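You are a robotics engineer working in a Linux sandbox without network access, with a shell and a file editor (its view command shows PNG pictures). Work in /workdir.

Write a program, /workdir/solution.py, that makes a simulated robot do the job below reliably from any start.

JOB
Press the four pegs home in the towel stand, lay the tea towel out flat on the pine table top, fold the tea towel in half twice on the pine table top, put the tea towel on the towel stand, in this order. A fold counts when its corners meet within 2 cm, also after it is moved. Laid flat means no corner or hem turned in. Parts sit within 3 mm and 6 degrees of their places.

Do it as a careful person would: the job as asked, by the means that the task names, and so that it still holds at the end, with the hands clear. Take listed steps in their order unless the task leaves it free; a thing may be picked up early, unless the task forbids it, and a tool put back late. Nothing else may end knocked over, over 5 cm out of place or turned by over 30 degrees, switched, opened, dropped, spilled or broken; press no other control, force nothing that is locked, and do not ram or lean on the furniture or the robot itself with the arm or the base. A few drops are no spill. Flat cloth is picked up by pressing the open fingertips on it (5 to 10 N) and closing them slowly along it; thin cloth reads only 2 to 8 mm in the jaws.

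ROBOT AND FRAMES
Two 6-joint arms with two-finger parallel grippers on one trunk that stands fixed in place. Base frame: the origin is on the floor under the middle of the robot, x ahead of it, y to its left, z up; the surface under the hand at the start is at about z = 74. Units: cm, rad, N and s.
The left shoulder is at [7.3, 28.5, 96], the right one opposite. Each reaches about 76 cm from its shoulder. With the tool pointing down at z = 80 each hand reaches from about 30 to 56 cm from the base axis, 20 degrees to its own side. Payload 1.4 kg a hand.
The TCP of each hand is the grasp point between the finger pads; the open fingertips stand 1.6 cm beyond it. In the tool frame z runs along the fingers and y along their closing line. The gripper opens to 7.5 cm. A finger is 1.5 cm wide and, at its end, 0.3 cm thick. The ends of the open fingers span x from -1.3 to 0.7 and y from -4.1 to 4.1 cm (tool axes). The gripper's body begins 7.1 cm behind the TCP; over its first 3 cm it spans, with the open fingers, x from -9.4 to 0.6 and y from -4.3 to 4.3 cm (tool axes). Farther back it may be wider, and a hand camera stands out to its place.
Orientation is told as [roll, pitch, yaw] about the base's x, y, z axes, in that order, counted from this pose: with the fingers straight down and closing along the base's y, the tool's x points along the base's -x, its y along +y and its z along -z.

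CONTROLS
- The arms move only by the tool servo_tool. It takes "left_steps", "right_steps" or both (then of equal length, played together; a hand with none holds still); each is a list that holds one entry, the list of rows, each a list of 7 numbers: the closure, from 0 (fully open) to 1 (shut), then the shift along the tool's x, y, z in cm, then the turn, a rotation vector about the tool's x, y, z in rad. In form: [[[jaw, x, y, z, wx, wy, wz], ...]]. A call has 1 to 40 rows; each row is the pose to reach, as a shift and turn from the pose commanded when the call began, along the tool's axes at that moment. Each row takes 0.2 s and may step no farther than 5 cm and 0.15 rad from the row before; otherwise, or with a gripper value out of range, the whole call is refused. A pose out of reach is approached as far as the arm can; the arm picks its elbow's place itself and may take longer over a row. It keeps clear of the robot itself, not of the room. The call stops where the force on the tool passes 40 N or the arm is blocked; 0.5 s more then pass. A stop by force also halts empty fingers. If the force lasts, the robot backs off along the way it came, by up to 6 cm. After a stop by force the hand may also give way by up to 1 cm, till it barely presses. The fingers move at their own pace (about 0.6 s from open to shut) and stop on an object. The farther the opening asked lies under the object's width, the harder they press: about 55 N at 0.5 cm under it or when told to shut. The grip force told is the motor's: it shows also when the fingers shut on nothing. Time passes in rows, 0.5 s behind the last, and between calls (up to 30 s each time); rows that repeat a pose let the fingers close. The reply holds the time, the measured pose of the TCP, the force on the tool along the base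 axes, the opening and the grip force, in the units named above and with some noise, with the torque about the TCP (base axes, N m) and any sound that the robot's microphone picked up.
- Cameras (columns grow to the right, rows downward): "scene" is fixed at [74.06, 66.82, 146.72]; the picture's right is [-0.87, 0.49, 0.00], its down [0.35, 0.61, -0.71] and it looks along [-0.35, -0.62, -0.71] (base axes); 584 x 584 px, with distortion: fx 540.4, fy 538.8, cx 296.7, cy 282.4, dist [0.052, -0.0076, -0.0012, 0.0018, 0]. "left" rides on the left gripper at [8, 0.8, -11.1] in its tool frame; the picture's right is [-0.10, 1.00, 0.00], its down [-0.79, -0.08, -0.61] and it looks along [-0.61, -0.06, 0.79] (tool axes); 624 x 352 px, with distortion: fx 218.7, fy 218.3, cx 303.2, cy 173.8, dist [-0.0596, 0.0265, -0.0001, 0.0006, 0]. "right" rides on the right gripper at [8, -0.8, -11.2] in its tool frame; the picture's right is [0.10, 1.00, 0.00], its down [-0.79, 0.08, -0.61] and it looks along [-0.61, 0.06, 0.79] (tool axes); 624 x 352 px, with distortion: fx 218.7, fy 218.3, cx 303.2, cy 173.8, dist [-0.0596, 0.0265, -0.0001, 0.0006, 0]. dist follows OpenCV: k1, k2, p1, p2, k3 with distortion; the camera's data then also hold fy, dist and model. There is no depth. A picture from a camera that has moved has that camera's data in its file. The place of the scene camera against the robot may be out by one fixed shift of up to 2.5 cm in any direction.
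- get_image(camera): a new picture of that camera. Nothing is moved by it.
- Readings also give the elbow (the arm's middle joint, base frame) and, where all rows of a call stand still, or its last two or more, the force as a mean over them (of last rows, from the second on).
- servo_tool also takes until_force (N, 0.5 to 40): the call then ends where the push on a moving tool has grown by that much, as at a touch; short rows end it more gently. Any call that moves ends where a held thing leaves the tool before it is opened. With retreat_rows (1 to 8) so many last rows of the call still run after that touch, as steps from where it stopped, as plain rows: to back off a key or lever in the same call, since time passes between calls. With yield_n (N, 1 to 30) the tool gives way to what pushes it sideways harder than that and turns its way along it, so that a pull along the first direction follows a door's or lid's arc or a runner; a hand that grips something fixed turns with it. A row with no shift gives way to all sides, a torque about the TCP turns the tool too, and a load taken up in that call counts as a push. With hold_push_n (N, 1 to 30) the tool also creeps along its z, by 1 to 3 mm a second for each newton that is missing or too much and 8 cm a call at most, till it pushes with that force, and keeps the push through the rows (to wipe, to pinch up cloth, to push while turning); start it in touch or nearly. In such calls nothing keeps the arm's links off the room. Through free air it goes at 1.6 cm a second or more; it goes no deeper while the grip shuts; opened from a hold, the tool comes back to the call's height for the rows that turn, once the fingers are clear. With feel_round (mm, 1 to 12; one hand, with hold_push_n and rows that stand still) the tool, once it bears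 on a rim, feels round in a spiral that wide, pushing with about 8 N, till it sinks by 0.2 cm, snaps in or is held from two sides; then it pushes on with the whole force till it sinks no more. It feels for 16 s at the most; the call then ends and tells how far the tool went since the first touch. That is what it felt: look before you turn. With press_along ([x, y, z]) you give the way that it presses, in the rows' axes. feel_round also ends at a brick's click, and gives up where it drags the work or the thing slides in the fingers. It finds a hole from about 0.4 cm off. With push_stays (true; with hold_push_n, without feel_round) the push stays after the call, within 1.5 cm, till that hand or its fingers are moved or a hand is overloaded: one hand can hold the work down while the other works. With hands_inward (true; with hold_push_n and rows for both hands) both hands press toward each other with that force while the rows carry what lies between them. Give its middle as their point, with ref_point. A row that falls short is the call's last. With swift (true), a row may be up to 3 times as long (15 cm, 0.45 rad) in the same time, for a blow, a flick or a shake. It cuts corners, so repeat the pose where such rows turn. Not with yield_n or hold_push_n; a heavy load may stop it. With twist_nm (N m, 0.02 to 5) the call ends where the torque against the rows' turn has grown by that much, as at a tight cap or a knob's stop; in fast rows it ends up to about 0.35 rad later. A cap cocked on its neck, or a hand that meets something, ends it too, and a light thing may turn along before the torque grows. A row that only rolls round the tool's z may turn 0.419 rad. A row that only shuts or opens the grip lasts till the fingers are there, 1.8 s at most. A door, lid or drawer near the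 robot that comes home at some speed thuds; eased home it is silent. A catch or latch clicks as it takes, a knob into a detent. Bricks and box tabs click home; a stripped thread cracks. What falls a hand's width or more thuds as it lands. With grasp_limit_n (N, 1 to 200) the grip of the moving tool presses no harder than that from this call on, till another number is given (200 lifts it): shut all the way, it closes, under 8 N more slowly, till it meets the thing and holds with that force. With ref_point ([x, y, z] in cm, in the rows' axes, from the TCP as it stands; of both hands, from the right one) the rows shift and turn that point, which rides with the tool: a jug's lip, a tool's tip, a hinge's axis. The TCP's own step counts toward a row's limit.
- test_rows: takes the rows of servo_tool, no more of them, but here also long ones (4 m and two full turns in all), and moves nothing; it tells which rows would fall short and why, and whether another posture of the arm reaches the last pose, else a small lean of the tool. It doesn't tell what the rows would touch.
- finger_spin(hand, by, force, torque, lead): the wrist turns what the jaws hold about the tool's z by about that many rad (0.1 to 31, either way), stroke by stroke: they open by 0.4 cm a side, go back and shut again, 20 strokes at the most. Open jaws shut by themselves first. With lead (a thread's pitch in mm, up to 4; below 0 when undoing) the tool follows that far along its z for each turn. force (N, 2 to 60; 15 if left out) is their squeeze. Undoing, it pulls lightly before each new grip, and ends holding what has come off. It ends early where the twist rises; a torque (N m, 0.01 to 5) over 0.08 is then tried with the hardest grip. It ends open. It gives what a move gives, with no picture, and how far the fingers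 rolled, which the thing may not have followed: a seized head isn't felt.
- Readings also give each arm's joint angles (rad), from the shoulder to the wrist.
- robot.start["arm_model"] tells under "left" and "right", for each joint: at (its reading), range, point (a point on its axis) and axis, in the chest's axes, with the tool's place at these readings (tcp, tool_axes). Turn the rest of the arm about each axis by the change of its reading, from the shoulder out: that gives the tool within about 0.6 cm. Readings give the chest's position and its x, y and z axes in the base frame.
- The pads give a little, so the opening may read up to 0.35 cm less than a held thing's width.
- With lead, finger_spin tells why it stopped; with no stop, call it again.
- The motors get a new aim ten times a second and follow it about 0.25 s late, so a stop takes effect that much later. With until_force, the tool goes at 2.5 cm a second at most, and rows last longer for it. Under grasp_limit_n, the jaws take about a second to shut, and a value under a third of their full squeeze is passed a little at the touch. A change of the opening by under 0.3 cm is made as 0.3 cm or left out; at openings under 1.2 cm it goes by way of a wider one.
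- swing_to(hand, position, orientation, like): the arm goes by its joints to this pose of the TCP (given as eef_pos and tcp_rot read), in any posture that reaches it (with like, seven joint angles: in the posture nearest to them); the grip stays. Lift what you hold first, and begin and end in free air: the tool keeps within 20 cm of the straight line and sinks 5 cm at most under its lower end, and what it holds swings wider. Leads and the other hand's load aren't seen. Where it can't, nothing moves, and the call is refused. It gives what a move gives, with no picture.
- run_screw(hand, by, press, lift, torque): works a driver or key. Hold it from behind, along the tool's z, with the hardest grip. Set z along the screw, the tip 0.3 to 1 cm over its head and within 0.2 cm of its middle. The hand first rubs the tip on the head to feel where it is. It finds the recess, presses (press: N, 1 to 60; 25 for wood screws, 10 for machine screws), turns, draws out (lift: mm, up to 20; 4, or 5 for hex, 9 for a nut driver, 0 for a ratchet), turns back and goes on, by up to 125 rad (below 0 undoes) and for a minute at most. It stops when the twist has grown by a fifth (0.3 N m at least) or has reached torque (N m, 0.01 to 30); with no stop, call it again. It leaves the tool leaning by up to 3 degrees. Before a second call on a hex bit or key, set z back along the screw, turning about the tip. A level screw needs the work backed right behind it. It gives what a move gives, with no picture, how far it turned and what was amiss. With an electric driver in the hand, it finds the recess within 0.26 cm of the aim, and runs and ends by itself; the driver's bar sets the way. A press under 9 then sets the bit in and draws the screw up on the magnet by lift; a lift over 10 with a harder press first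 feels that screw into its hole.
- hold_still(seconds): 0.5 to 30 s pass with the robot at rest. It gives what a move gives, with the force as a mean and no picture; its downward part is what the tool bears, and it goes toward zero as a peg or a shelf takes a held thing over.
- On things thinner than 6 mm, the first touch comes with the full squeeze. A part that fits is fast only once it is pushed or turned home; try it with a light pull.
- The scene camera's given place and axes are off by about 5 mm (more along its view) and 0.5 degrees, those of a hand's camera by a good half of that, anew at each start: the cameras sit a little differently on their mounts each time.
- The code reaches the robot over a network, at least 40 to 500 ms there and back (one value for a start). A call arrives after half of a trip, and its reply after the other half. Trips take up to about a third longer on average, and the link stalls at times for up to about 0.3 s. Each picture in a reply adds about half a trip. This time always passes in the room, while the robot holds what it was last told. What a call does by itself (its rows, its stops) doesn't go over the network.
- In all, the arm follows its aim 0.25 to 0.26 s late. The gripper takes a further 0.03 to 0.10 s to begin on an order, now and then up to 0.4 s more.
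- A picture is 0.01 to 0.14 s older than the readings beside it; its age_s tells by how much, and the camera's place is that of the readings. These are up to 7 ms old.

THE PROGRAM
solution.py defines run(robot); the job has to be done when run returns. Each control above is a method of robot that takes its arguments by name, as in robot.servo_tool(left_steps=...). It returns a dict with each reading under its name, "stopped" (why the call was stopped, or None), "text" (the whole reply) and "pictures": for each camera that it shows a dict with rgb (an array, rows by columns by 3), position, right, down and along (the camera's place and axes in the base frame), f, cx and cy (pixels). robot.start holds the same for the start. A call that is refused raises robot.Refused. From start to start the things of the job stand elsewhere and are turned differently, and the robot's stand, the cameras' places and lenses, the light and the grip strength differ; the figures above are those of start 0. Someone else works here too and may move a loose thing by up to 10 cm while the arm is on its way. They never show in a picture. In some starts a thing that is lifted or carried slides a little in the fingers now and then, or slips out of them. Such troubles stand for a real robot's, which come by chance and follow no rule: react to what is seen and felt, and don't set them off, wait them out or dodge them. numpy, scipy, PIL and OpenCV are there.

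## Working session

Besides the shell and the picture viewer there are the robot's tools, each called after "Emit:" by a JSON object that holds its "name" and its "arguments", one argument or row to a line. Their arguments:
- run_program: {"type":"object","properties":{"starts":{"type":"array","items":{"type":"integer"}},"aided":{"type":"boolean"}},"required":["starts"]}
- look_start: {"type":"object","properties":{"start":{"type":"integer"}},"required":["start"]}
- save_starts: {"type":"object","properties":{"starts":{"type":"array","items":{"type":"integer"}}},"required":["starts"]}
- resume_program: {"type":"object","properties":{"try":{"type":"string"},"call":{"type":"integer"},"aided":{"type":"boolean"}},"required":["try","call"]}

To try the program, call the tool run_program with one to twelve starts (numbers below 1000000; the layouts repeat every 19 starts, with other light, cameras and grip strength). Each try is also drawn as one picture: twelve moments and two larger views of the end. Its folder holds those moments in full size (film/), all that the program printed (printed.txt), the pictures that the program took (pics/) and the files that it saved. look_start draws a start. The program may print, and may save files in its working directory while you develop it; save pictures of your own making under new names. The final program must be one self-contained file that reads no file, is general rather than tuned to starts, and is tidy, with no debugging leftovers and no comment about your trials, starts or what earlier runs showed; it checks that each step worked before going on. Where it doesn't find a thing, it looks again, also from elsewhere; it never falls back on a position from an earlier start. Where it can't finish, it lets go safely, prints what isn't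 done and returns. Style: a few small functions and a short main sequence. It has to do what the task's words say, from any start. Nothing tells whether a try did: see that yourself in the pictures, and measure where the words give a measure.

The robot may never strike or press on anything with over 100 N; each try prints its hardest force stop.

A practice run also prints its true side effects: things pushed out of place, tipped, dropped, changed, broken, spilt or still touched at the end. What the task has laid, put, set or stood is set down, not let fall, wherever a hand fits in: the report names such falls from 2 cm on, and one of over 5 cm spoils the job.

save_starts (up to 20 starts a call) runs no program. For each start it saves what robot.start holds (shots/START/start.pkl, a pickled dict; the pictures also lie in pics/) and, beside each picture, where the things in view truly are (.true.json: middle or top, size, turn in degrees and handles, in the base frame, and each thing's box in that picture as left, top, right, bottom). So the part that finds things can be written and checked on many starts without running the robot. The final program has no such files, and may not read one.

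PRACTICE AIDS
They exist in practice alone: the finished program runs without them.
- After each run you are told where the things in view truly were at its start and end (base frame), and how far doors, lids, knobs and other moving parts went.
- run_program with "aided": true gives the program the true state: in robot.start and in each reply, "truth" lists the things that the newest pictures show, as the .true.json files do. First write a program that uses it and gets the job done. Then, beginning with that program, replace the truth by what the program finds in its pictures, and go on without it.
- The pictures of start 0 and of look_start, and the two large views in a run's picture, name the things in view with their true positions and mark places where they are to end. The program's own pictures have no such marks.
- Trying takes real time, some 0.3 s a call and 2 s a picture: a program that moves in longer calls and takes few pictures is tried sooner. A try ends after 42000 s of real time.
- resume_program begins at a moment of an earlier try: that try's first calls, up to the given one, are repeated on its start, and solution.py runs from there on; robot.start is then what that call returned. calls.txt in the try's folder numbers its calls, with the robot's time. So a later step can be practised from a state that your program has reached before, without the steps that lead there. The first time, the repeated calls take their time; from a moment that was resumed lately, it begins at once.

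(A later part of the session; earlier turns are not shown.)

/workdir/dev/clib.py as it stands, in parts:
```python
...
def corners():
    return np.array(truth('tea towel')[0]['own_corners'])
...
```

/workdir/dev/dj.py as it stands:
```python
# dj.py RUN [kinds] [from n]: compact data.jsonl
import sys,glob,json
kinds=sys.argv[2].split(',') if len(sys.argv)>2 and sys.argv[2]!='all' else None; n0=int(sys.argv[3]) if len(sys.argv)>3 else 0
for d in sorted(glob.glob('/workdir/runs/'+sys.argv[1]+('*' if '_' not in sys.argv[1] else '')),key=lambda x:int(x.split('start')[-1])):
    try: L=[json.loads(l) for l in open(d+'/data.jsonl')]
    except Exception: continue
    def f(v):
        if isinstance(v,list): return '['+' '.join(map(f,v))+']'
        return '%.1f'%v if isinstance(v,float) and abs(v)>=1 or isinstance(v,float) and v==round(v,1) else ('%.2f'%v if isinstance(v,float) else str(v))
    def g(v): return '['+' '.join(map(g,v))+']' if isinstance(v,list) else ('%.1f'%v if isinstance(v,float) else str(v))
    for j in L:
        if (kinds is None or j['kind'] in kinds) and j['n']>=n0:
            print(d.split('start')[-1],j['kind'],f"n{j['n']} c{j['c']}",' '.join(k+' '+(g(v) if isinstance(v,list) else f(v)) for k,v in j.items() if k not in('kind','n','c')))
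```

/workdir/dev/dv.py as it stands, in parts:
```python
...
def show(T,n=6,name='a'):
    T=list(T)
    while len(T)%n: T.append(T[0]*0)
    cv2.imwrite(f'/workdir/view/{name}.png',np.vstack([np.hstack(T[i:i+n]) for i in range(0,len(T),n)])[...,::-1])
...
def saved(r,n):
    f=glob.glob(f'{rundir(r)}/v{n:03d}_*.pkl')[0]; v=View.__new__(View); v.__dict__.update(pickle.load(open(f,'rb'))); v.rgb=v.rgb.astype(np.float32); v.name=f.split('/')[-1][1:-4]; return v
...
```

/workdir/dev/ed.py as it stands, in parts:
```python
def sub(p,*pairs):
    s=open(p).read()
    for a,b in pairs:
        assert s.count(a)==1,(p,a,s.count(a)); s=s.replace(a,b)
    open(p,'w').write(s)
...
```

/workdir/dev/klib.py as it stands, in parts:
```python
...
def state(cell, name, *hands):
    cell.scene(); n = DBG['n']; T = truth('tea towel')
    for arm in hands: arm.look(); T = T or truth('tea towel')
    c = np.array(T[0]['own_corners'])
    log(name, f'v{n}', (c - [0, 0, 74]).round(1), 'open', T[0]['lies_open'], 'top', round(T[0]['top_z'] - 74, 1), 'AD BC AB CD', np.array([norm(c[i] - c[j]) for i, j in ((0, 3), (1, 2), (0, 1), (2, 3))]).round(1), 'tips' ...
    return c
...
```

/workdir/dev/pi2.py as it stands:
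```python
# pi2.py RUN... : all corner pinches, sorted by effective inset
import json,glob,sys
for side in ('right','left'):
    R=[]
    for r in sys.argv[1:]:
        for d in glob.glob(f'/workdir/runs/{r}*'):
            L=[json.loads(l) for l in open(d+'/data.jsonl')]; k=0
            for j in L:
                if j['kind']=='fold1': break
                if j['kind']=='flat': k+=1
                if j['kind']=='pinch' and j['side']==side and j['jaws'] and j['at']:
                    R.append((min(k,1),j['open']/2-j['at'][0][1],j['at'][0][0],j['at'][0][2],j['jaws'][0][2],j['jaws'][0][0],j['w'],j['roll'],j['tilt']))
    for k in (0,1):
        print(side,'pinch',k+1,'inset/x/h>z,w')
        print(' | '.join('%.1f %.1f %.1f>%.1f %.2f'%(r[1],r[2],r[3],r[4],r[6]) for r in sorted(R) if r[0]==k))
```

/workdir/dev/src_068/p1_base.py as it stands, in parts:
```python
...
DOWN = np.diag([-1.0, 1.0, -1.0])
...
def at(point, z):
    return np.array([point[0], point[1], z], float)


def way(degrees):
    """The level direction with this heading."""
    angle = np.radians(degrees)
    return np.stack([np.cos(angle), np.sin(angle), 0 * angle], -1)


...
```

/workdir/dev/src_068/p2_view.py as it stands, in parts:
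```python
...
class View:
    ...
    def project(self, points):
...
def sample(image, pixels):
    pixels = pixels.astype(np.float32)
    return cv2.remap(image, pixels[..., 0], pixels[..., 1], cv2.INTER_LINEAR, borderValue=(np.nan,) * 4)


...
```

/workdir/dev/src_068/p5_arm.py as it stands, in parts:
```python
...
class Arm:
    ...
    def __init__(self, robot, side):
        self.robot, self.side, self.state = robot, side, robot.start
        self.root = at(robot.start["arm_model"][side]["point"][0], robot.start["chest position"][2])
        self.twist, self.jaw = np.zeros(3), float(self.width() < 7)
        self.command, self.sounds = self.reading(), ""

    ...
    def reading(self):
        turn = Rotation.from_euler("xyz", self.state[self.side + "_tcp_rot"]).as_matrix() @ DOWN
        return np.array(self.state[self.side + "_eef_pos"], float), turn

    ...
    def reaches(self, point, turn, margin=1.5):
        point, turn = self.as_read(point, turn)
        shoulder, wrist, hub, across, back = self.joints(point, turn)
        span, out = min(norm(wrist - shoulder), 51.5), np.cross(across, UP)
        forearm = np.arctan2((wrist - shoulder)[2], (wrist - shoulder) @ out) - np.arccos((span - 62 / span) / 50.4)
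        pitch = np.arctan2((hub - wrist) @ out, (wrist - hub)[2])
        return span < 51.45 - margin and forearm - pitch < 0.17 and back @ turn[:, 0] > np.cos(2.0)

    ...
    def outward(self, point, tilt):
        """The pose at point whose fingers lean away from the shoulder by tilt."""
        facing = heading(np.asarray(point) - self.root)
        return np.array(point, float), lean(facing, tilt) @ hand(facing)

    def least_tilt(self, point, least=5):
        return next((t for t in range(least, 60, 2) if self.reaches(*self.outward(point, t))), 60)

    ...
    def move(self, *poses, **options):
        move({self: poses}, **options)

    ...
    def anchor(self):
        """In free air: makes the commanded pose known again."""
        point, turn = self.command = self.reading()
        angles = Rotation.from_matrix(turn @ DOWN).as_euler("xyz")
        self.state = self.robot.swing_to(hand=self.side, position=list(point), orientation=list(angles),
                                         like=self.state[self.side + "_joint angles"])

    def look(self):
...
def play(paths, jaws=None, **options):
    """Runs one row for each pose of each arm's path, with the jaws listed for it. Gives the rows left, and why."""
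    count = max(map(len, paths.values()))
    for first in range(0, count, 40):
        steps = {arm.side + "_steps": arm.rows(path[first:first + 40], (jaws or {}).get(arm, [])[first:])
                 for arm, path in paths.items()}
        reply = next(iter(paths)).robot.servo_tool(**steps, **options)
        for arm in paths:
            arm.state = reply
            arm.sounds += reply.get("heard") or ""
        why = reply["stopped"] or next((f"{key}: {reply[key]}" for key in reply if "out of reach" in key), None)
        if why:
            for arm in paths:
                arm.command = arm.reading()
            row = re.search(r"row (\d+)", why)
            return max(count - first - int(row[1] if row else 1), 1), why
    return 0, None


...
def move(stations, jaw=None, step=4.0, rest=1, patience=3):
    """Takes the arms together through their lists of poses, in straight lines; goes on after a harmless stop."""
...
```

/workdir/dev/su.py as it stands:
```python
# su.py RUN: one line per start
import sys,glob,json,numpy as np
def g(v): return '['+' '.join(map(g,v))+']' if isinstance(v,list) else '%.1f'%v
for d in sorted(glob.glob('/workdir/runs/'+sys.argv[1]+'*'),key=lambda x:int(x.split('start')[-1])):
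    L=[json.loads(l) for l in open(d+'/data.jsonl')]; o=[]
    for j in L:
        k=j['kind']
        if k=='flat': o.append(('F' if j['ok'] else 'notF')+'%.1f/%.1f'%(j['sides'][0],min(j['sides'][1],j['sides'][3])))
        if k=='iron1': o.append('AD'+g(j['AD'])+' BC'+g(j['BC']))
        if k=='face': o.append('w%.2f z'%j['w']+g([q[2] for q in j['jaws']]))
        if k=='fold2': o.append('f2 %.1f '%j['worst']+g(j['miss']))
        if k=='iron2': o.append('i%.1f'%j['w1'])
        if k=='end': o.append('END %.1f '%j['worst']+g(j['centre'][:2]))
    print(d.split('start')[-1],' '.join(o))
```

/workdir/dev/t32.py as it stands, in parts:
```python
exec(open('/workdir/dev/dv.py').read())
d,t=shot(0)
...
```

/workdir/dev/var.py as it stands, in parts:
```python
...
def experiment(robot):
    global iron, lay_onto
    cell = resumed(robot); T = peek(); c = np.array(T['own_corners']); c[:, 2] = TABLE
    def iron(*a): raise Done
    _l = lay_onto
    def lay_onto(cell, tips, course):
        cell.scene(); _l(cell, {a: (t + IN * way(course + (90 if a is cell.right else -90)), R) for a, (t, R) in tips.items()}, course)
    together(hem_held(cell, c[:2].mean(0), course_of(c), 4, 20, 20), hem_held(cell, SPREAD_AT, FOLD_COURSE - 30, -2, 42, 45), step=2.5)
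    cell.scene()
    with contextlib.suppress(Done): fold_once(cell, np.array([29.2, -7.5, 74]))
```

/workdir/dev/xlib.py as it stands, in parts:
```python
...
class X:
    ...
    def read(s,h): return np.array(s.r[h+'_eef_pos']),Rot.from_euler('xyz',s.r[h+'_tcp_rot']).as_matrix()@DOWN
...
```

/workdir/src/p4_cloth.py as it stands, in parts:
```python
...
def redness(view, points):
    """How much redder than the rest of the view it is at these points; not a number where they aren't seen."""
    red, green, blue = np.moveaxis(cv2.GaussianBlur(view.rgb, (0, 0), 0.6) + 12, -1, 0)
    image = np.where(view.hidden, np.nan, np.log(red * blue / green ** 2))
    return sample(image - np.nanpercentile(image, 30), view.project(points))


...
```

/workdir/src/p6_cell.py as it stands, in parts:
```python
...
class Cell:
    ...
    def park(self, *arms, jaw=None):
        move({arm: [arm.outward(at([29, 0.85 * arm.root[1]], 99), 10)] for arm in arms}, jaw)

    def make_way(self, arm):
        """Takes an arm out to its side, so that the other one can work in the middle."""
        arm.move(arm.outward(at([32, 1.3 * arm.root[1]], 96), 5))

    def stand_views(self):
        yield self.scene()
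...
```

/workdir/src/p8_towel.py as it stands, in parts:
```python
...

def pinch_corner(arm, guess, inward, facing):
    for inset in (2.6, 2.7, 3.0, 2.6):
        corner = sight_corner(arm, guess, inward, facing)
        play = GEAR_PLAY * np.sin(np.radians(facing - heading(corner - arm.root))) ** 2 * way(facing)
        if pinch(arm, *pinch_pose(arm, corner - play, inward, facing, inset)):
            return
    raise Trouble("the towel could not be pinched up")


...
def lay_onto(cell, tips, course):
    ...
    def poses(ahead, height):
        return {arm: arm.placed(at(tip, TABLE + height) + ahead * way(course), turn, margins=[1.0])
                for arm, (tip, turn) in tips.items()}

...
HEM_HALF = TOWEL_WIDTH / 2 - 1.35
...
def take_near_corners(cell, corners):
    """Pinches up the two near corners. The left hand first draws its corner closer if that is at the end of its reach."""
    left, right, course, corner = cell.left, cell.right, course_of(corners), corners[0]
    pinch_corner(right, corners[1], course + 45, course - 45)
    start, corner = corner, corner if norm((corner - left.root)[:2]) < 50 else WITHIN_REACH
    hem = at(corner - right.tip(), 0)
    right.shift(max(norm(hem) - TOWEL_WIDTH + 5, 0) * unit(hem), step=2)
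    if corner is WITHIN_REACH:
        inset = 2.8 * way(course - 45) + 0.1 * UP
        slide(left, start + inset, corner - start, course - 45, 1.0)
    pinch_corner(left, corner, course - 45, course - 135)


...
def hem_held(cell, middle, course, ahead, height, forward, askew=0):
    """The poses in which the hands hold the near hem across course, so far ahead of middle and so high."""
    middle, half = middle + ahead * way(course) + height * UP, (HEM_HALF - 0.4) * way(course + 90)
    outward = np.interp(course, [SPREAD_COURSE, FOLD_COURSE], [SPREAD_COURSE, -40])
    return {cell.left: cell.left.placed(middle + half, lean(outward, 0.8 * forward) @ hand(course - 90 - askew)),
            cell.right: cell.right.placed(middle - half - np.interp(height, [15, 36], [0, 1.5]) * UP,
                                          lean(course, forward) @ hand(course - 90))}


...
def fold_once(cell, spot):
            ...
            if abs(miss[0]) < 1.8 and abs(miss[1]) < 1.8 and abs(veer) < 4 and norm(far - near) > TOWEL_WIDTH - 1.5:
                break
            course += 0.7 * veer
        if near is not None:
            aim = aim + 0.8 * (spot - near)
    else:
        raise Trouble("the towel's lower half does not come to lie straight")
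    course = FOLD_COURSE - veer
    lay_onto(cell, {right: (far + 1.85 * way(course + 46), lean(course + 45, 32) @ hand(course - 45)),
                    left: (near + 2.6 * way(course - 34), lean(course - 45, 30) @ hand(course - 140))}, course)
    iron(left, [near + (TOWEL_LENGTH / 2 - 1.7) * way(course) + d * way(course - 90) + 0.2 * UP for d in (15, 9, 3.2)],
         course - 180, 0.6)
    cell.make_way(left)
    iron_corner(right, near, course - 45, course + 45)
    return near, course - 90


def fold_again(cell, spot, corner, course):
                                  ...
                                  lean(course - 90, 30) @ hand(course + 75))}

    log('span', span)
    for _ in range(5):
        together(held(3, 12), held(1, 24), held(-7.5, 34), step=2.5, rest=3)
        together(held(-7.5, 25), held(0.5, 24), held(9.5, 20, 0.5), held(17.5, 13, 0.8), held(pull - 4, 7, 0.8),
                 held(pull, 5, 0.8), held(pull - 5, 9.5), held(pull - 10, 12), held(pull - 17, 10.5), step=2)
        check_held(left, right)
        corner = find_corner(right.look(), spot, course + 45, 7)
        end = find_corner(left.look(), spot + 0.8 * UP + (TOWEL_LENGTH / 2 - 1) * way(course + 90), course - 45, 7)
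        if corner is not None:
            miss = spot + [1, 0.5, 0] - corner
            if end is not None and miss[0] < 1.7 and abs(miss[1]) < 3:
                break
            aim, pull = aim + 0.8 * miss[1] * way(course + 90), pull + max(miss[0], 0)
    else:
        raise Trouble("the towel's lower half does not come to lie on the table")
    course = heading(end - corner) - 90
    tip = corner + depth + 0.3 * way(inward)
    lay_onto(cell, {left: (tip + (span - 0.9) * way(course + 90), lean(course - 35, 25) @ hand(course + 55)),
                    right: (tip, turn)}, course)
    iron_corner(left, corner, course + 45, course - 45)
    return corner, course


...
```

View /workdir/view/a.png

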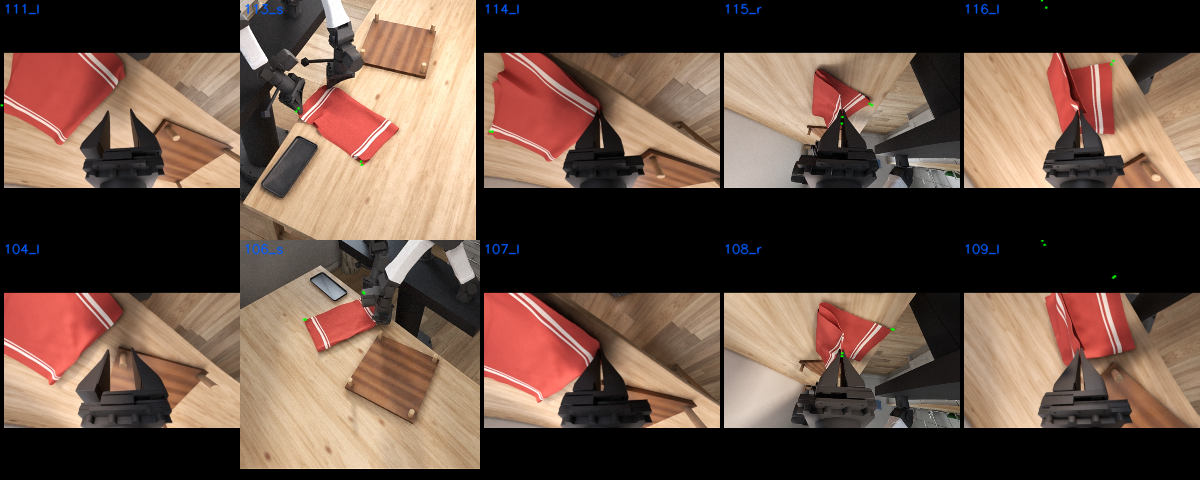

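```bash
cd /workdir && cat dev/ed.py && python3 - <<'E'
exec(open('dev/ed.py').read())
sub('src/p8_towel.py',
("def pinch_corner(arm, guess, inward, facing):\n    for inset in (2.6, 2.7, 3.0, 2.6):\n",
 "def pinch_corner(arm, guess, inward, facing, bite=2.6):\n    for inset in bite + np.array([0, 0.2, 0.5, 0.2]):\n"),
("pinch_corner(right, corners[1], course + 45, course - 45)","pinch_corner(right, corners[1], course + 45, course - 45, 2.3)"),
("(HEM_HALF - 0.4) * way(course + 90)\n    outward","(HEM_HALF - 1.4) * way(course + 90)\n    outward"),
("turn, margins=[1.0])\n                for arm, (tip, turn)","turn, margins=[2.3, 1.0])\n                for arm, (tip, turn)"),
("far + 1.85 * way(course + 46)","far + 2.25 * way(course + 48)"),
("near + 2.6 * way(course - 34)","near + 3.0 * way(course - 26)"),
("tip = corner + depth + 0.3 * way(inward)","tip = corner + depth + 0.3 * way(inward) - 0.85 * way(course + 90)"),
("spot, course + 45, 7)","spot, course + 45, 11)"),
("* way(course + 90), course - 45, 7)","* way(course + 90), course - 45, 11)"),
)
sub('src/p5_arm.py',
("        return next((t for t in range(least, 60, 2) if self.reaches(*self.outward(point, t))), 60)",
 "        return next((tilt for tilt in range(least, 60, 2)\n                     if self.reaches(*self.outward(point, tilt), np.interp(tilt, [30, 40], [2.6, 1.5]))), 60)"),
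("        self.command, self.sounds = self.reading(), \"\"","        self.command, self.adrift, self.sounds = self.reading(), False, \"\""),
("""        \"\"\"In free air: makes the commanded pose known again.\"\"\"
        point, turn = self.command = self.reading()
        angles = Rotation.from_matrix(turn @ DOWN).as_euler("xyz")
        self.state = self.robot.swing_to(hand=self.side, position=list(point), orientation=list(angles),
                                         like=self.state[self.side + "_joint angles"])
""","""        \"\"\"In free air: makes the commanded pose known again after a call that was cut short.\"\"\"
        if self.adrift:
            point, turn = self.command
            with contextlib.suppress(self.robot.Refused):
                self.state = self.robot.swing_to(
                    hand=self.side, position=list(point), like=self.state[self.side + "_joint angles"],
                    orientation=list(Rotation.from_matrix(turn @ DOWN).as_euler("xyz")))
                self.adrift = False
"""),
("                arm.command = arm.reading()\n","                arm.command, arm.adrift = arm.reading(), True\n"),
)
sub('src/p6_cell.py',
("10)] for arm in arms}, jaw)\n","10)] for arm in arms}, jaw)\n        for arm in arms:\n            arm.anchor()\n"),
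("        arm.move(arm.outward(at([32, 1.3 * arm.root[1]], 96), 5))\n","        arm.move(arm.outward(at([32, 1.3 * arm.root[1]], 96), 5))\n        arm.anchor()\n"),
)
E
dev/c.sh
```

```text
def sub(p,*pairs):
    s=open(p).read()
    for a,b in pairs:
        assert s.count(a)==1,(p,a,s.count(a)); s=s.replace(a,b)
    open(p,'w').write(s)
def swap(p,first,next_,new):
    s=open(p).read(); a=s.index(first); b=s.index(next_,a+1) if next_ else len(s); open(p,'w').write(s[:a]+new+s[b:])
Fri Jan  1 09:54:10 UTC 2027
```

Emit:
{"name": "run_program", "arguments": {
  "starts": [20,21,22,29,30,31,32,33,34,35,36,37],
  "aided": true
}}

```text
start 20: the program ran to its end; ended at 616 s after 388 calls; force stops 0; side effects: tea towel is still touched; picture: runs/094_start20/film.png
truly, at the start (base frame, cm): towel stand middle [51.6, 34.0, 74.8], turned -111.0 degrees; pine peg middle [37.6, -23.8, 77.4], turned -94.0 degrees; pine peg middle [37.2, -29.0, 77.4], turned -94.0 degrees; pine peg middle [36.9, -34.2, 77.4], turned -94.0 degrees; pine peg middle [36.5, -39.4, 77.4], turned -94.0 degrees; tea towel middle [58.4, -30.1, 75.2], its own corners [[44.1, -16.2, 74.1], [46.0, -40.5, 74.1], [71.2, -42.8, 74.1], [70.9, -19.5, 74.1]], 48% lying open; pine table top top [69.5, 40.0, 74.0], turned -90.0 degrees; towel stand top [51.6, 34.0, 75.7], turned -111.0 degrees; peg tray middle [37.1, -31.6, 74.6], turned -94.0 degrees
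truly, at the end (base frame, cm): towel stand middle [51.3, 33.9, 74.8], turned -111.0 degrees; pine peg middle [67.1, 41.0, 77.5], turned -9.0 degrees; pine peg middle [58.3, 18.1, 77.5], turned -30.0 degrees; pine peg middle [44.2, 49.7, 77.5], turned 22.0 degrees; tea towel middle [54.1, 34.6, 77.3], its own corners [[43.5, 37.2, 82.4], [44.8, 36.2, 81.0], [43.5, 36.6, 81.8], [43.4, 37.3, 82.2]], 25% lying open; pine table top top [69.5, 40.0, 74.0], turned -90.0 degrees; towel stand top [51.3, 33.9, 75.7], turned -111.0 degrees; peg tray middle [37.1, -31.6, 74.6], turned -94.0 degrees
<run_path>.Trouble: left hand out of reach, approached as far as the arm can: row 1 (row 1: joint 4, 6 at its end (1 is at the shoulder); short by 1.0
real s 1170

start 21: the program ran to its end; ended at 466 s after 342 calls; force stops 0; side effects: none; picture: runs/094_start21/film.png
truly, at the start (base frame, cm): towel stand middle [49.7, 41.4, 74.8], turned -82.0 degrees; pine peg middle [37.3, -19.6, 77.4], turned -95.0 degrees; pine peg middle [36.9, -24.8, 77.4], turned -95.0 degrees; pine peg middle [36.5, -30.0, 77.4], turned -95.0 degrees; pine peg middle [36.0, -35.2, 77.4], turned -95.0 degrees; tea towel middle [58.4, -30.1, 75.2], its own corners [[44.1, -16.2, 74.1], [46.0, -40.5, 74.1], [71.2, -42.8, 74.1], [70.9, -19.5, 74.1]], 48% lying open; pine table top top [69.5, 40.0, 74.0], turned -90.0 degrees; towel stand top [49.7, 41.4, 75.7], turned -82.0 degrees; peg tray middle [36.7, -27.4, 74.6], turned -95.0 degrees
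truly, at the end (base frame, cm): towel stand middle [49.6, 41.3, 74.8], turned -82.0 degrees; pine peg middle [63.3, 30.9, 77.5], turned -24.0 degrees; pine peg middle [60.0, 55.1, 77.5], turned 7.0 degrees; pine peg middle [35.8, 51.8, 77.5], turned 19.0 degrees; pine peg middle [39.1, 27.6, 77.5], turned -1.0 degrees; tea towel middle [65.0, -14.6, 74.1], its own corners [[41.1, -2.3, 74.2], [49.0, -35.0, 74.5], [87.9, -26.5, 74.1], [79.8, 6.4, 74.1]], 100% lying open; pine table top top [69.5, 40.0, 74.0], turned -90.0 degrees; towel stand top [49.6, 41.3, 75.7], turned -82.0 degrees; peg tray middle [36.7, -27.4, 74.6], turned -95.0 degrees
<run_path>.Trouble: the towel does not lie flat
real s 818

start 22: the program ran to its end; ended at 643 s after 402 calls; force stops 0; side effects: none; picture: runs/094_start22/film.png
truly, at the start (base frame, cm): towel stand middle [51.1, 34.1, 74.8], turned -65.0 degrees; pine peg middle [35.9, -23.4, 77.4], turned -89.0 degrees; pine peg middle [36.0, -28.6, 77.4], turned -89.0 degrees; pine peg middle [36.1, -33.8, 77.4], turned -89.0 degrees; pine peg middle [36.2, -39.0, 77.4], turned -89.0 degrees; tea towel middle [58.4, -30.1, 75.2], its own corners [[44.1, -16.2, 74.1], [46.0, -40.5, 74.1], [71.2, -42.8, 74.1], [70.9, -19.5, 74.1]], 48% lying open; pine table top top [69.5, 40.0, 74.0], turned -90.0 degrees; towel stand top [51.1, 34.1, 75.7], turned -65.0 degrees; peg tray middle [36.0, -31.2, 74.6], turned -89.0 degrees
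truly, at the end (base frame, cm): towel stand middle [51.0, 34.2, 74.8], turned -65.0 degrees; pine peg middle [45.2, 18.0, 77.5], turned -35.0 degrees; pine peg middle [67.3, 28.3, 77.5], turned -11.0 degrees; pine peg middle [56.9, 50.4, 77.5], turned 25.0 degrees; pine peg middle [34.8, 40.1, 77.5], turned 31.0 degrees; tea towel middle [55.2, 36.2, 76.8], its own corners [[43.4, 30.5, 76.2], [56.7, 30.7, 76.0], [42.2, 30.0, 75.8], [43.3, 29.1, 76.0]], 27% lying open; pine table top top [69.5, 40.0, 74.0], turned -90.0 degrees; towel stand top [51.0, 34.2, 75.7], turned -65.0 degrees; peg tray middle [36.0, -31.2, 74.6], turned -89.0 degrees
real s 1254

start 29: the program ran to its end; ended at 619 s after 415 calls; force stops 0; side effects: none; picture: runs/094_start29/film.png
truly, at the start (base frame, cm): towel stand middle [51.4, 29.5, 74.8], turned -75.0 degrees; pine peg middle [36.8, -19.6, 77.4], turned -87.0 degrees; pine peg middle [37.1, -24.8, 77.4], turned -87.0 degrees; pine peg middle [37.3, -30.0, 77.4], turned -87.0 degrees; pine peg middle [37.6, -35.2, 77.4], turned -87.0 degrees; tea towel middle [58.4, -30.1, 75.2], its own corners [[44.1, -16.2, 74.1], [46.0, -40.5, 74.1], [71.2, -42.8, 74.1], [70.9, -19.5, 74.1]], 48% lying open; pine table top top [69.5, 40.0, 74.0], turned -90.0 degrees; towel stand top [51.4, 29.5, 75.7], turned -75.0 degrees; peg tray middle [37.2, -27.4, 74.6], turned -87.0 degrees
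truly, at the end (base frame, cm): towel stand middle [51.0, 29.5, 74.8], turned -75.0 degrees; pine peg middle [42.4, 14.5, 77.5], turned -44.0 degrees; pine peg middle [66.0, 20.9, 77.5], turned -30.0 degrees; pine peg middle [59.6, 44.4, 77.5], turned 15.0 degrees; pine peg middle [36.0, 38.1, 77.5], turned 21.0 degrees; tea towel middle [52.9, 31.7, 76.4], its own corners [[42.7, 25.8, 76.3], [42.1, 27.4, 75.8], [41.0, 26.7, 75.9], [42.1, 25.5, 76.2]], 27% lying open; pine table top top [69.5, 40.0, 74.0], turned -90.0 degrees; towel stand top [51.0, 29.5, 75.7], turned -75.0 degrees; peg tray middle [37.2, -27.5, 74.6], turned -87.0 degrees
real s 1186

start 30: the program ran to its end; ended at 415 s after 259 calls; force stops 0; side effects: ts peg0 on the floor; picture: runs/094_start30/film.png
truly, at the start (base frame, cm): towel stand middle [51.5, 37.4, 74.8], turned -100.0 degrees; pine peg middle [36.8, -21.0, 77.4], turned -94.0 degrees; pine peg middle [36.4, -26.2, 77.4], turned -94.0 degrees; pine peg middle [36.1, -31.4, 77.4], turned -94.0 degrees; pine peg middle [35.8, -36.5, 77.4], turned -94.0 degrees; tea towel middle [58.4, -30.1, 75.2], its own corners [[44.1, -16.2, 74.1], [46.0, -40.5, 74.1], [71.2, -42.8, 74.1], [70.9, -19.5, 74.1]], 48% lying open; pine table top top [69.5, 40.0, 74.0], turned -90.0 degrees; towel stand top [51.5, 37.4, 75.7], turned -100.0 degrees; peg tray middle [36.3, -28.8, 74.6], turned -94.0 degrees
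truly, at the end (base frame, cm): towel stand middle [51.2, 37.3, 74.8], turned -100.0 degrees; pine peg middle [65.4, 47.1, 77.5], turned -2.0 degrees; pine peg middle [61.1, 23.1, 77.5], turned -17.0 degrees; pine peg middle [41.4, 51.4, 77.5], turned 40.0 degrees; tea towel middle [58.4, -30.1, 75.2], its own corners [[44.1, -16.2, 74.1], [46.0, -40.5, 74.1], [71.2, -42.8, 74.1], [70.9, -19.5, 74.1]], 48% lying open; pine table top top [69.5, 40.0, 74.0], turned -90.0 degrees; towel stand top [51.2, 37.3, 75.7], turned -100.0 degrees; peg tray middle [36.3, -28.8, 74.6], turned -94.0 degrees
<run_path>.Trouble: the peg is not in the fingers
real s 436

start 31: the program ran to its end; ended at 502 s after 363 calls; force stops 0; side effects: none; picture: runs/094_start31/film.png
truly, at the start (base frame, cm): towel stand middle [51.6, 34.6, 74.8], turned -71.0 degrees; pine peg middle [36.3, -24.1, 77.4], turned -87.0 degrees; pine peg middle [36.5, -29.3, 77.4], turned -87.0 degrees; pine peg middle [36.7, -34.5, 77.4], turned -87.0 degrees; pine peg middle [37.0, -39.7, 77.4], turned -87.0 degrees; tea towel middle [58.4, -30.1, 75.2], its own corners [[44.1, -16.2, 74.1], [46.0, -40.5, 74.1], [71.2, -42.8, 74.1], [70.9, -19.5, 74.1]], 48% lying open; pine table top top [69.5, 40.0, 74.0], turned -90.0 degrees; towel stand top [51.6, 34.6, 75.7], turned -71.0 degrees; peg tray middle [36.6, -31.9, 74.6], turned -87.0 degrees
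truly, at the end (base frame, cm): towel stand middle [51.0, 34.8, 74.8], turned -72.0 degrees; pine peg middle [66.4, 27.0, 77.5], turned -18.0 degrees; pine peg middle [58.8, 50.2, 77.5], turned 11.0 degrees; pine peg middle [43.2, 19.4, 77.5], turned -12.0 degrees; pine peg middle [35.6, 42.6, 77.5], turned 36.0 degrees; tea towel middle [64.7, -15.3, 74.1], its own corners [[41.3, -2.0, 74.4], [47.8, -34.9, 74.1], [87.1, -28.2, 74.1], [80.4, 5.0, 74.1]], 100% lying open; pine table top top [69.5, 40.0, 74.0], turned -90.0 degrees; towel stand top [51.0, 34.8, 75.7], turned -72.0 degrees; peg tray middle [36.6, -31.9, 74.6], turned -87.0 degrees
<run_path>.Trouble: the towel does not lie flat
real s 840

start 32: the program ran to its end; ended at 615 s after 416 calls; force stops 0; side effects: none; picture: runs/094_start32/film.png
truly, at the start (base frame, cm): towel stand middle [51.1, 26.8, 74.8], turned -111.0 degrees; pine peg middle [37.1, -19.8, 77.4], turned -92.0 degrees; pine peg middle [36.9, -25.0, 77.4], turned -92.0 degrees; pine peg middle [36.7, -30.2, 77.4], turned -92.0 degrees; pine peg middle [36.5, -35.4, 77.4], turned -92.0 degrees; tea towel middle [58.4, -30.1, 75.2], its own corners [[44.1, -16.2, 74.1], [46.0, -40.5, 74.1], [71.2, -42.8, 74.1], [70.9, -19.5, 74.1]], 48% lying open; pine table top top [69.5, 40.0, 74.0], turned -90.0 degrees; towel stand top [51.1, 26.8, 75.7], turned -111.0 degrees; peg tray middle [36.8, -27.6, 74.6], turned -92.0 degrees
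truly, at the end (base frame, cm): towel stand middle [50.8, 26.7, 74.8], turned -111.0 degrees; pine peg middle [43.7, 42.5, 77.5], turned -9.0 degrees; pine peg middle [66.6, 33.8, 77.5], turned -13.0 degrees; pine peg middle [57.8, 11.0, 77.5], turned -33.0 degrees; pine peg middle [35.1, 19.7, 77.5], turned -18.0 degrees; tea towel middle [52.5, 26.9, 76.4], its own corners [[40.6, 29.3, 76.4], [40.6, 29.7, 75.8], [40.6, 30.8, 75.9], [40.7, 28.9, 76.1]], 27% lying open; pine table top top [69.5, 40.0, 74.0], turned -90.0 degrees; towel stand top [50.8, 26.7, 75.7], turned -111.0 degrees; peg tray middle [36.8, -27.6, 74.6], turned -92.0 degrees
real s 1199

start 33: the program ran to its end; ended at 800 s after 475 calls; force stops 0; side effects: none; picture: runs/094_start33/film.png
truly, at the start (base frame, cm): towel stand middle [52.2, 27.8, 74.8], turned -106.0 degrees; pine peg middle [36.8, -23.6, 77.4], turned -91.0 degrees; pine peg middle [36.7, -28.8, 77.4], turned -91.0 degrees; pine peg middle [36.6, -34.0, 77.4], turned -91.0 degrees; pine peg middle [36.5, -39.2, 77.4], turned -91.0 degrees; tea towel middle [58.4, -30.1, 75.2], its own corners [[44.1, -16.2, 74.1], [46.0, -40.5, 74.1], [71.2, -42.8, 74.1], [70.9, -19.5, 74.1]], 48% lying open; pine table top top [69.5, 40.0, 74.0], turned -90.0 degrees; towel stand top [52.2, 27.8, 75.7], turned -106.0 degrees; peg tray middle [36.6, -31.4, 74.6], turned -91.0 degrees
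truly, at the end (base frame, cm): towel stand middle [52.0, 27.8, 74.8], turned -106.0 degrees; pine peg middle [67.1, 36.2, 77.5], turned -10.0 degrees; pine peg middle [60.4, 12.8, 77.5], turned -30.0 degrees; pine peg middle [43.6, 42.8, 77.5], turned 18.0 degrees; pine peg middle [36.9, 19.4, 77.5], turned -7.0 degrees; tea towel middle [53.4, 27.4, 76.2], its own corners [[41.9, 31.1, 76.5], [41.9, 29.2, 75.8], [41.2, 30.7, 75.8], [41.0, 29.8, 76.1]], 28% lying open; pine table top top [69.5, 40.0, 74.0], turned -90.0 degrees; towel stand top [52.0, 27.8, 75.7], turned -106.0 degrees; peg tray middle [36.6, -31.4, 74.6], turned -91.0 degrees
real s 1478

start 34: the program ran to its end; ended at 326 s after 243 calls; force stops 0; side effects: none; picture: runs/094_start34/film.png
truly, at the start (base frame, cm): towel stand middle [51.7, 41.1, 74.8], turned -104.0 degrees; pine peg middle [36.8, -19.1, 77.4], turned -89.0 degrees; pine peg middle [36.9, -24.3, 77.4], turned -89.0 degrees; pine peg middle [36.9, -29.5, 77.4], turned -89.0 degrees; pine peg middle [37.0, -34.7, 77.4], turned -89.0 degrees; tea towel middle [58.4, -30.1, 75.2], its own corners [[44.1, -16.2, 74.1], [46.0, -40.5, 74.1], [71.2, -42.8, 74.1], [70.9, -19.5, 74.1]], 48% lying open; pine table top top [69.5, 40.0, 74.0], turned -90.0 degrees; towel stand top [51.7, 41.1, 75.7], turned -104.0 degrees; peg tray middle [36.9, -26.9, 74.6], turned -89.0 degrees
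truly, at the end (base frame, cm): towel stand middle [51.3, 41.0, 74.8], turned -104.0 degrees; pine peg middle [60.2, 26.2, 77.5], turned -27.0 degrees; pine peg middle [66.2, 49.9, 77.5], turned 2.0 degrees; pine peg middle [42.5, 55.8, 77.5], turned 24.0 degrees; pine peg middle [36.5, 32.1, 77.5], turned 7.0 degrees; tea towel middle [64.5, -14.3, 74.1], its own corners [[40.9, -1.8, 74.3], [48.2, -34.6, 74.1], [87.4, -26.5, 74.1], [79.7, 6.4, 74.1]], 100% lying open; pine table top top [69.5, 40.0, 74.0], turned -90.0 degrees; towel stand top [51.3, 41.0, 75.7], turned -104.0 degrees; peg tray middle [36.9, -26.9, 74.6], turned -89.0 degrees
<run_path>.Trouble: a corner of the towel is not to be seen
real s 498

start 35: the program ran to its end; ended at 631 s after 412 calls; force stops 0; side effects: none; picture: runs/094_start35/film.png
truly, at the start (base frame, cm): towel stand middle [49.5, 39.2, 74.8], turned -81.0 degrees; pine peg middle [36.6, -23.7, 77.4], turned -91.0 degrees; pine peg middle [36.5, -28.9, 77.4], turned -91.0 degrees; pine peg middle [36.4, -34.1, 77.4], turned -91.0 degrees; pine peg middle [36.3, -39.3, 77.4], turned -91.0 degrees; tea towel middle [58.4, -30.1, 75.2], its own corners [[44.1, -16.2, 74.1], [46.0, -40.5, 74.1], [71.2, -42.8, 74.1], [70.9, -19.5, 74.1]], 48% lying open; pine table top top [69.5, 40.0, 74.0], turned -90.0 degrees; towel stand top [49.5, 39.2, 75.7], turned -81.0 degrees; peg tray middle [36.4, -31.5, 74.6], turned -91.0 degrees
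truly, at the end (base frame, cm): towel stand middle [49.4, 39.1, 74.8], turned -81.0 degrees; pine peg middle [59.5, 53.1, 77.5], turned 5.0 degrees; pine peg middle [63.3, 29.0, 77.5], turned -13.0 degrees; pine peg middle [35.4, 49.3, 77.5], turned 33.0 degrees; pine peg middle [39.2, 25.2, 77.5], turned 2.0 degrees; tea towel middle [55.3, 41.1, 77.0], its own corners [[38.9, 40.1, 75.9], [40.0, 38.3, 76.9], [48.3, 42.8, 75.8], [54.0, 38.8, 75.8]], 30% lying open; pine table top top [69.5, 40.0, 74.0], turned -90.0 degrees; towel stand top [49.4, 39.1, 75.7], turned -81.0 degrees; peg tray middle [36.4, -31.5, 74.6], turned -91.0 degrees
real s 1255

start 36: the program ran to its end; ended at 703 s after 423 calls; force stops 0; side effects: none; picture: runs/094_start36/film.png
truly, at the start (base frame, cm): towel stand middle [49.2, 34.2, 74.8], turned -74.0 degrees; pine peg middle [37.0, -23.4, 77.4], turned -89.0 degrees; pine peg middle [37.1, -28.6, 77.4], turned -89.0 degrees; pine peg middle [37.1, -33.8, 77.4], turned -89.0 degrees; pine peg middle [37.2, -39.0, 77.4], turned -89.0 degrees; tea towel middle [58.4, -30.1, 75.2], its own corners [[44.1, -16.2, 74.1], [46.0, -40.5, 74.1], [71.2, -42.8, 74.1], [70.9, -19.5, 74.1]], 48% lying open; pine table top top [69.5, 40.0, 74.0], turned -90.0 degrees; towel stand top [49.2, 34.2, 75.7], turned -74.0 degrees; peg tray middle [37.1, -31.2, 74.6], turned -89.0 degrees
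truly, at the end (base frame, cm): towel stand middle [49.1, 34.2, 74.8], turned -74.0 degrees; pine peg middle [40.7, 19.2, 77.5], turned -36.0 degrees; pine peg middle [64.2, 25.8, 77.5], turned -14.0 degrees; pine peg middle [57.5, 49.3, 77.5], turned 26.0 degrees; pine peg middle [34.0, 42.6, 77.5], turned 34.0 degrees; tea towel middle [52.5, 36.6, 76.8], its own corners [[39.4, 32.5, 76.3], [61.1, 24.3, 76.0], [39.1, 31.4, 75.8], [39.4, 31.7, 76.0]], 31% lying open; pine table top top [69.5, 40.0, 74.0], turned -90.0 degrees; towel stand top [49.1, 34.2, 75.7], turned -74.0 degrees; peg tray middle [37.1, -31.2, 74.6], turned -89.0 degrees
real s 1366

start 37: the program ran to its end; ended at 720 s after 418 calls; force stops 0; side effects: none; picture: runs/094_start37/film.png
truly, at the start (base frame, cm): towel stand middle [51.1, 36.0, 74.8], turned -68.0 degrees; pine peg middle [37.5, -20.9, 77.4], turned -89.0 degrees; pine peg middle [37.6, -26.1, 77.4], turned -89.0 degrees; pine peg middle [37.7, -31.3, 77.4], turned -89.0 degrees; pine peg middle [37.8, -36.5, 77.4], turned -89.0 degrees; tea towel middle [58.4, -30.1, 75.2], its own corners [[44.1, -16.2, 74.1], [46.0, -40.5, 74.1], [71.2, -42.8, 74.1], [70.9, -19.5, 74.1]], 48% lying open; pine table top top [69.5, 40.0, 74.0], turned -90.0 degrees; towel stand top [51.1, 36.0, 75.7], turned -68.0 degrees; peg tray middle [37.7, -28.7, 74.6], turned -89.0 degrees
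truly, at the end (base frame, cm): towel stand middle [50.9, 35.8, 74.8], turned -68.0 degrees; pine peg middle [44.1, 19.9, 77.5], turned -36.0 degrees; pine peg middle [66.8, 29.0, 77.5], turned -17.0 degrees; pine peg middle [57.6, 51.7, 77.5], turned 22.0 degrees; pine peg middle [35.0, 42.6, 77.5], turned 37.0 degrees; tea towel middle [54.2, 39.9, 76.9], its own corners [[42.4, 33.2, 76.1], [69.2, 30.4, 75.8], [41.4, 32.2, 75.8], [42.6, 31.5, 76.0]], 31% lying open; pine table top top [69.5, 40.0, 74.0], turned -90.0 degrees; towel stand top [50.9, 35.8, 75.7], turned -68.0 degrees; peg tray middle [37.7, -28.7, 74.6], turned -89.0 degrees
real s 1331
```

```bash
cd /workdir; python3 dev/su.py 094; python3 dev/pi2.py 094 | head -4; for d in runs/094*; do grep -H '!!\|RETRY\|Trouble:\|Error' $d/log.txt | grep -v snap | cut -c10-190 | head -5; done
```

```text
20 F33.8/39.5 AD[1.3 0.3 0.4] BC[1.5 0.9 0.7] w0.26 z[-2.5 -2.0] f2 1.4 [[-0.5 0.8 0.8] [0.5 0.3 -0.1] [-0.5 -0.3 0.1] [-0.7 0.3 0.2]] i1.4 w0.39 z[-3.1 -1.2 -2.8 -3.2]
21 notF33.5/39.6 notF33.5/39.5 notF33.6/39.7
22 F33.5/39.6 AD[1.7 0.2 0.5] BC[1.9 0.8 0.6] w0.23 z[-1.9 -1.7] f2 1.9 [[0.6 0.5 0.8] [0.6 0.7 0.1] [-0.6 -0.7 -0.1] [1.0 -1.0 0.3]] i1.8 w0.30 z[-0.4 2.0 -1.3 -0.8] i14.5 END 14.5 [3.8 2.3]
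29 F33.4/39.5 AD[1.2 0.3 0.5] BC[1.6 0.5 0.5] w0.25 z[-2.6 -2.3] f2 2.0 [[1.0 -0.7 0.7] [0.5 0.6 -0.1] [-0.5 -0.6 0.1] [0.7 -1.4 0.3]] i2.0 w0.34 z[-1.4 -0.1 -1.8 -1.5] i2.0 END 2.0 [1.6 2.2]
30 
31 notF33.7/39.6 notF33.3/39.7 notF33.5/39.7
32 F33.6/39.6 AD[0.4 0.3 0.7] BC[0.6 1.3 0.8] w0.27 z[-2.5 -1.7] f2 2.0 [[1.0 -0.3 0.7] [0.5 -0.3 -0.1] [-0.5 0.3 0.1] [1.4 -0.4 0.2]] i1.9 w0.41 z[-2.1 -1.5 -2.2 -1.5] i1.9 END 1.9 [1.4 0.1]
33 F33.6/39.5 AD[1.3 0.1 0.5] BC[1.5 0.6 0.9] w0.23 z[-1.9 -1.6] f2 1.9 [[-0.5 0.9 1.0] [0.8 -0.1 0.1] [-0.8 0.1 -0.1] [0.1 -0.5 0.4]] i1.9 w0.40 z[-1.8 -0.5 -1.8 -2.0] i2.0 END 2.0 [1.1 -0.6]
34 F33.6/39.7
35 F33.5/39.5 AD[-3.3 -1.1 0.0] BC[1.0 0.6 0.2] w0.19 z[-1.9 0.8] f2 33.3 [[1.6 -7.7 0.3] [2.9 -8.3 0.7] [-2.9 8.3 -0.7] [19.6 20.3 0.1]] i33.7 w0.25 z[-2.0 -0.2] i15.2 END 15.2 [5.5 1.9]
36 F33.5/39.4 AD[2.0 0.4 0.7] BC[2.0 0.9 0.7] w0.24 z[-2.2 -2.2] f2 1.9 [[-0.1 0.9 0.9] [0.7 0.7 0.0] [-0.7 -0.7 0.0] [-0.1 -0.3 0.4]] i2.0 w0.30 z[-1.5 1.9 -1.5 -1.7] AD[0.7 0.4 0.3] BC[4.6 -22.7 0.2] END 23.2 [3.0 2.1]
37 F33.7/39.8 AD[2.3 0.4 0.6] BC[1.9 1.1 1.0] w0.18 z[-1.8 -1.9] f2 2.4 [[1.0 0.6 0.6] [0.4 0.9 0.1] [-0.4 -0.9 -0.1] [1.3 -1.4 0.1]] i2.4 w0.26 z[-0.7 1.6 -1.3 -0.8] AD[1.5 0.8 0.1] BC[9.3 -26.3 0.0] END 27.9 [3.1 3.8]
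right pinch 1 inset/x/h>z,w
1.3 1.1 0.1>-0.8 0.11 | 1.5 0.5 0.2>-0.8 0.14 | 1.7 0.5 0.1>-0.8 0.11 | 1.7 0.4 0.2>-0.9 0.13 | 1.8 0.5 0.1>-0.8 0.13 | 1.8 0.0 0.4>-1.0 0.13 | 1.9 0.6 0.2>-0.9 0.14 | 2.0 0.6 0.2>-0.8 0.12 | 2.0 0.5 0.1>-0.8 0.11 | 2.0 0.5 0.2>-0.9 0.12 | 2.1 0.4 0.1>-0.8 0.13
right pinch 2 inset/x/h>z,w
1.5 0.9 0.2>-0.7 0.12 | 1.6 0.8 0.2>-0.8 0.12 | 1.7 0.5 0.5>-0.9 0.13 | 1.8 -0.0 0.2>-0.9 0.13 | 1.8 0.5 0.3>-0.9 0.14 | 1.9 0.5 0.3>-0.8 0.13 | 2.0 0.1 0.4>-0.8 0.13 | 2.1 0.5 0.2>0.1 0.19 | 2.1 0.4 0.3>-1.0 0.16 | 2.1 0.0 1.0>-1.0 0.16 | 2.1 0.3 0.2>-1.2 0.16 | 2.2 0.3 0.1>-0.8 0.15
start20/log.txt: 612.8 c385 p125   !! left hand out of reach, approached as far as the arm can row 22 (row 22: joint 4, 6 at its end (1 is at the shoulder); short by 1.1 cm and 0.12
start20/log.txt: 613.8 c386 p125   !! left hand out of reach, approached as far as the arm can row 1 (row 1: joint 4, 6 at its end (1 is at the shoulder); short by 1.1 cm and 0.122 
start20/log.txt: 614.8 c387 p125   !! left hand out of reach, approached as far as the arm can row 1 (row 1: joint 4, 6 at its end (1 is at the shoulder); short by 0.9 cm and 0.122 
start20/log.txt: 615.7 c388 p125   !! left hand out of reach, approached as far as the arm can row 1 (row 1: joint 4, 6 at its end (1 is at the shoulder); short by 1.0 cm and 0.122 
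start20/log.txt:<run_path>.Trouble: left hand out of reach, approached as far as the arm can: row 1 (row 1: joint 4, 6 at its end (1 is at the shoulder); short by 1.0 cm and 0.122 r
start21/log.txt:<run_path>.Trouble: the towel does not lie flat
start22/log.txt: 510.2 c325 p107   !! servo_tool None stopped in row 4 (left hand): the held thing left the tool; the commanded pose is now the measured one
start30/log.txt: 207.0 c127 p44   !! servo_tool thud, thud stopped in row 13 (left hand): the held thing left the tool; the commanded pose is now the measured one
start30/log.txt: 208.7 c128 p44   !! servo_tool thud None
start30/log.txt: 208.7 c129 p45 RETRY the peg is not in the fingers
start30/log.txt: 317.8 c198 p66 RETRY the peg is not in the fingers
start30/log.txt: 347.6 c217 p71 RETRY the peg is not in the fingers
start31/log.txt:  72.4 c54 p20 RETRY the peg did not go into its hole
start31/log.txt:<run_path>.Trouble: the towel does not lie flat
start33/log.txt: 108.6 c66 p23 RETRY the peg did not go into its hole
start33/log.txt: 639.5 c390 p128   !! servo_tool None stopped in row 4 (left hand): the held thing left the tool; the commanded pose is now the measured one
start34/log.txt:<run_path>.Trouble: a corner of the towel is not to be seen
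```

```bash
cd /workdir; python3 dev/dj.py 094 flat | cut -c1-170; python3 dev/dj.py 094_start34 corner | tail -4 | cut -c1-150; grep -v "fit\|shifts" runs/094_start30/log.txt | grep -A12 "p4[0-3] " | head -16 | cut -c1-220; sed -n 122,129p runs/094_start30/calls.txt | tr '\n' ';'
```

```text
20 flat n80 c229 ok True seen [33.4 39.9 33.5 39.3] area 0.97 open 1.0 top 0.6 sides [33.8 40.0 33.9 39.5] z [0.1 0.3 0.1 0.1]
21 flat n86 c244 ok False seen [33.9 36.9 33.9 39.4] area 0.96 open 1.0 top 0.8 sides [33.5 39.9 33.9 39.6] z [0.4 0.2 0.1 0.1]
21 flat n104 c293 ok False seen [33.4 36.9 34.1 39.5] area 0.96 open 1.0 top 0.8 sides [33.5 39.9 34.0 39.5] z [0.3 0.5 0.1 0.1]
21 flat n122 c342 ok False seen [33.7 37.2 33.9 39.3] area 0.96 open 1.0 top 0.6 sides [33.6 39.8 33.9 39.7] z [0.2 0.5 0.1 0.1]
22 flat n80 c233 ok True seen [33.8 39.9 33.4 39.7] area 0.98 open 1.0 top 0.7 sides [33.5 40.0 33.7 39.6] z [0.5 0.3 0.1 0.1]
29 flat n82 c236 ok True seen [33.2 38.7 33.3 39.2] area 0.96 open 1.0 top 0.8 sides [33.4 39.9 33.8 39.5] z [0.2 0.1 0.1 0.1]
31 flat n98 c283 ok False seen [33.0 37.5 33.2 39.5] area 0.95 open 1.0 top 0.6 sides [33.7 39.9 33.9 39.6] z [0.2 0.2 0.1 0.1]
31 flat n112 c323 ok False seen [33.7 37.7 33.4 39.4] area 0.95 open 1.0 top 0.9 sides [33.3 39.7 34.0 39.7] z [0.4 0.9 0.1 0.1]
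31 flat n126 c363 ok False seen [32.9 37.4 33.4 39.5] area 0.95 open 1.0 top 0.6 sides [33.5 39.9 33.9 39.7] z [0.4 0.1 0.1 0.1]
32 flat n82 c238 ok True seen [33.2 39.0 33.3 39.5] area 0.97 open 1.0 top 0.6 sides [33.6 40.0 33.7 39.6] z [0.2 0.2 0.1 0.1]
33 flat n101 c293 ok True seen [33.6 39.5 33.6 39.5] area 0.97 open 1.0 top 0.6 sides [33.6 39.9 33.8 39.5] z [0.2 0.3 0.1 0.1]
34 flat n82 c237 ok True seen [33.1 39.5 33.3 39.5] area 0.97 open 1.0 top 0.7 sides [33.6 40.0 33.8 39.7] z [0.3 0.1 0.1 0.1]
35 flat n81 c234 ok True seen [33.1 39.8 33.7 39.1] area 0.96 open 1.0 top 0.8 sides [33.5 39.9 33.9 39.5] z [0.3 0.4 0.1 0.1]
36 flat n82 c235 ok True seen [33.8 39.5 34.2 39.4] area 0.98 open 1.0 top 0.8 sides [33.5 40.0 33.9 39.4] z [0.5 0.3 0.1 0.1]
37 flat n85 c244 ok True seen [33.3 39.8 33.4 39.4] area 0.96 open 1.0 top 0.7 sides [33.7 39.9 33.8 39.8] z [0.1 0.4 0.1 0.1]
34 corner n79 c227 which A inward -33 found [42.0 -3.1] true [[-0.5 0.3 1.5]]
34 corner n83 c239 which B inward 57 found None true [[-0.3 0.8 0.1]]
34 corner n84 c241 which B inward 57 found None true [[-0.3 0.8 0.1]]
34 corner n85 c243 which B inward 57 found None true [[-0.3 0.8 0.1]]
122 197.3 s get_image;123 199.4 s servo_tool;124 200.8 s servo_tool;125 202.5 s servo_tool;126 202.9 s get_image;127 207.0 s servo_tool;128 208.7 s servo_tool;129 209.1 s get_image;
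```

```bash
cd /workdir && cat > dev/t33.py <<'E'
exec(open('/workdir/dev/dv.py').read())
T=[]
for r,n in (('094_start21',85),('094_start31',97),('094_start34',81),('094_start34',83),('094_start34',84)):
    v=saved(r,n); c=np.array([t for t in v.truth if t['name']=='tea towel'][0]['own_corners'])
    if 'scene' in v.name: o,rad=c.mean(0),29
    else: o,rad=c[1],11
    s=np.linspace(rad,-rad,230); G=at(o,74)+np.stack([s[:,None]+0*s,s[None]+0*s[:,None],0*s[None]*s[:,None]],-1)
    im=np.nan_to_num(sample(v.rgb,v.project(G))).astype(np.uint8); cv2.putText(im,r[4:]+v.name,(3,13),0,0.42,(0,90,255),1,cv2.LINE_AA); T.append(im)
    red=np.nan_to_num(redness(v,G)); T.append(np.repeat(np.clip(red*250+40,0,255).astype(np.uint8)[...,None],3,2))
show(T[0::2]+T[1::2],5)
E
python3 dev/t33.py; grep "p4[0-5] " runs/094_start30/log.txt | grep -v "fit" | cut -c1-200
```

```text
 202.5 c126 p44 held [0.04, 0.02, 4.34] 10 [true [40.2, -3.8, 80.0] tilt 1 inhand [-0.5, 0.1, 1.4] tohole ]
 207.0 c127 p44   !! servo_tool thud, thud stopped in row 13 (left hand): the held thing left the tool; the commanded pose is now the measured one
 208.7 c128 p44   !! servo_tool thud None
 208.7 c129 p45 RETRY the peg is not in the fingers
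```

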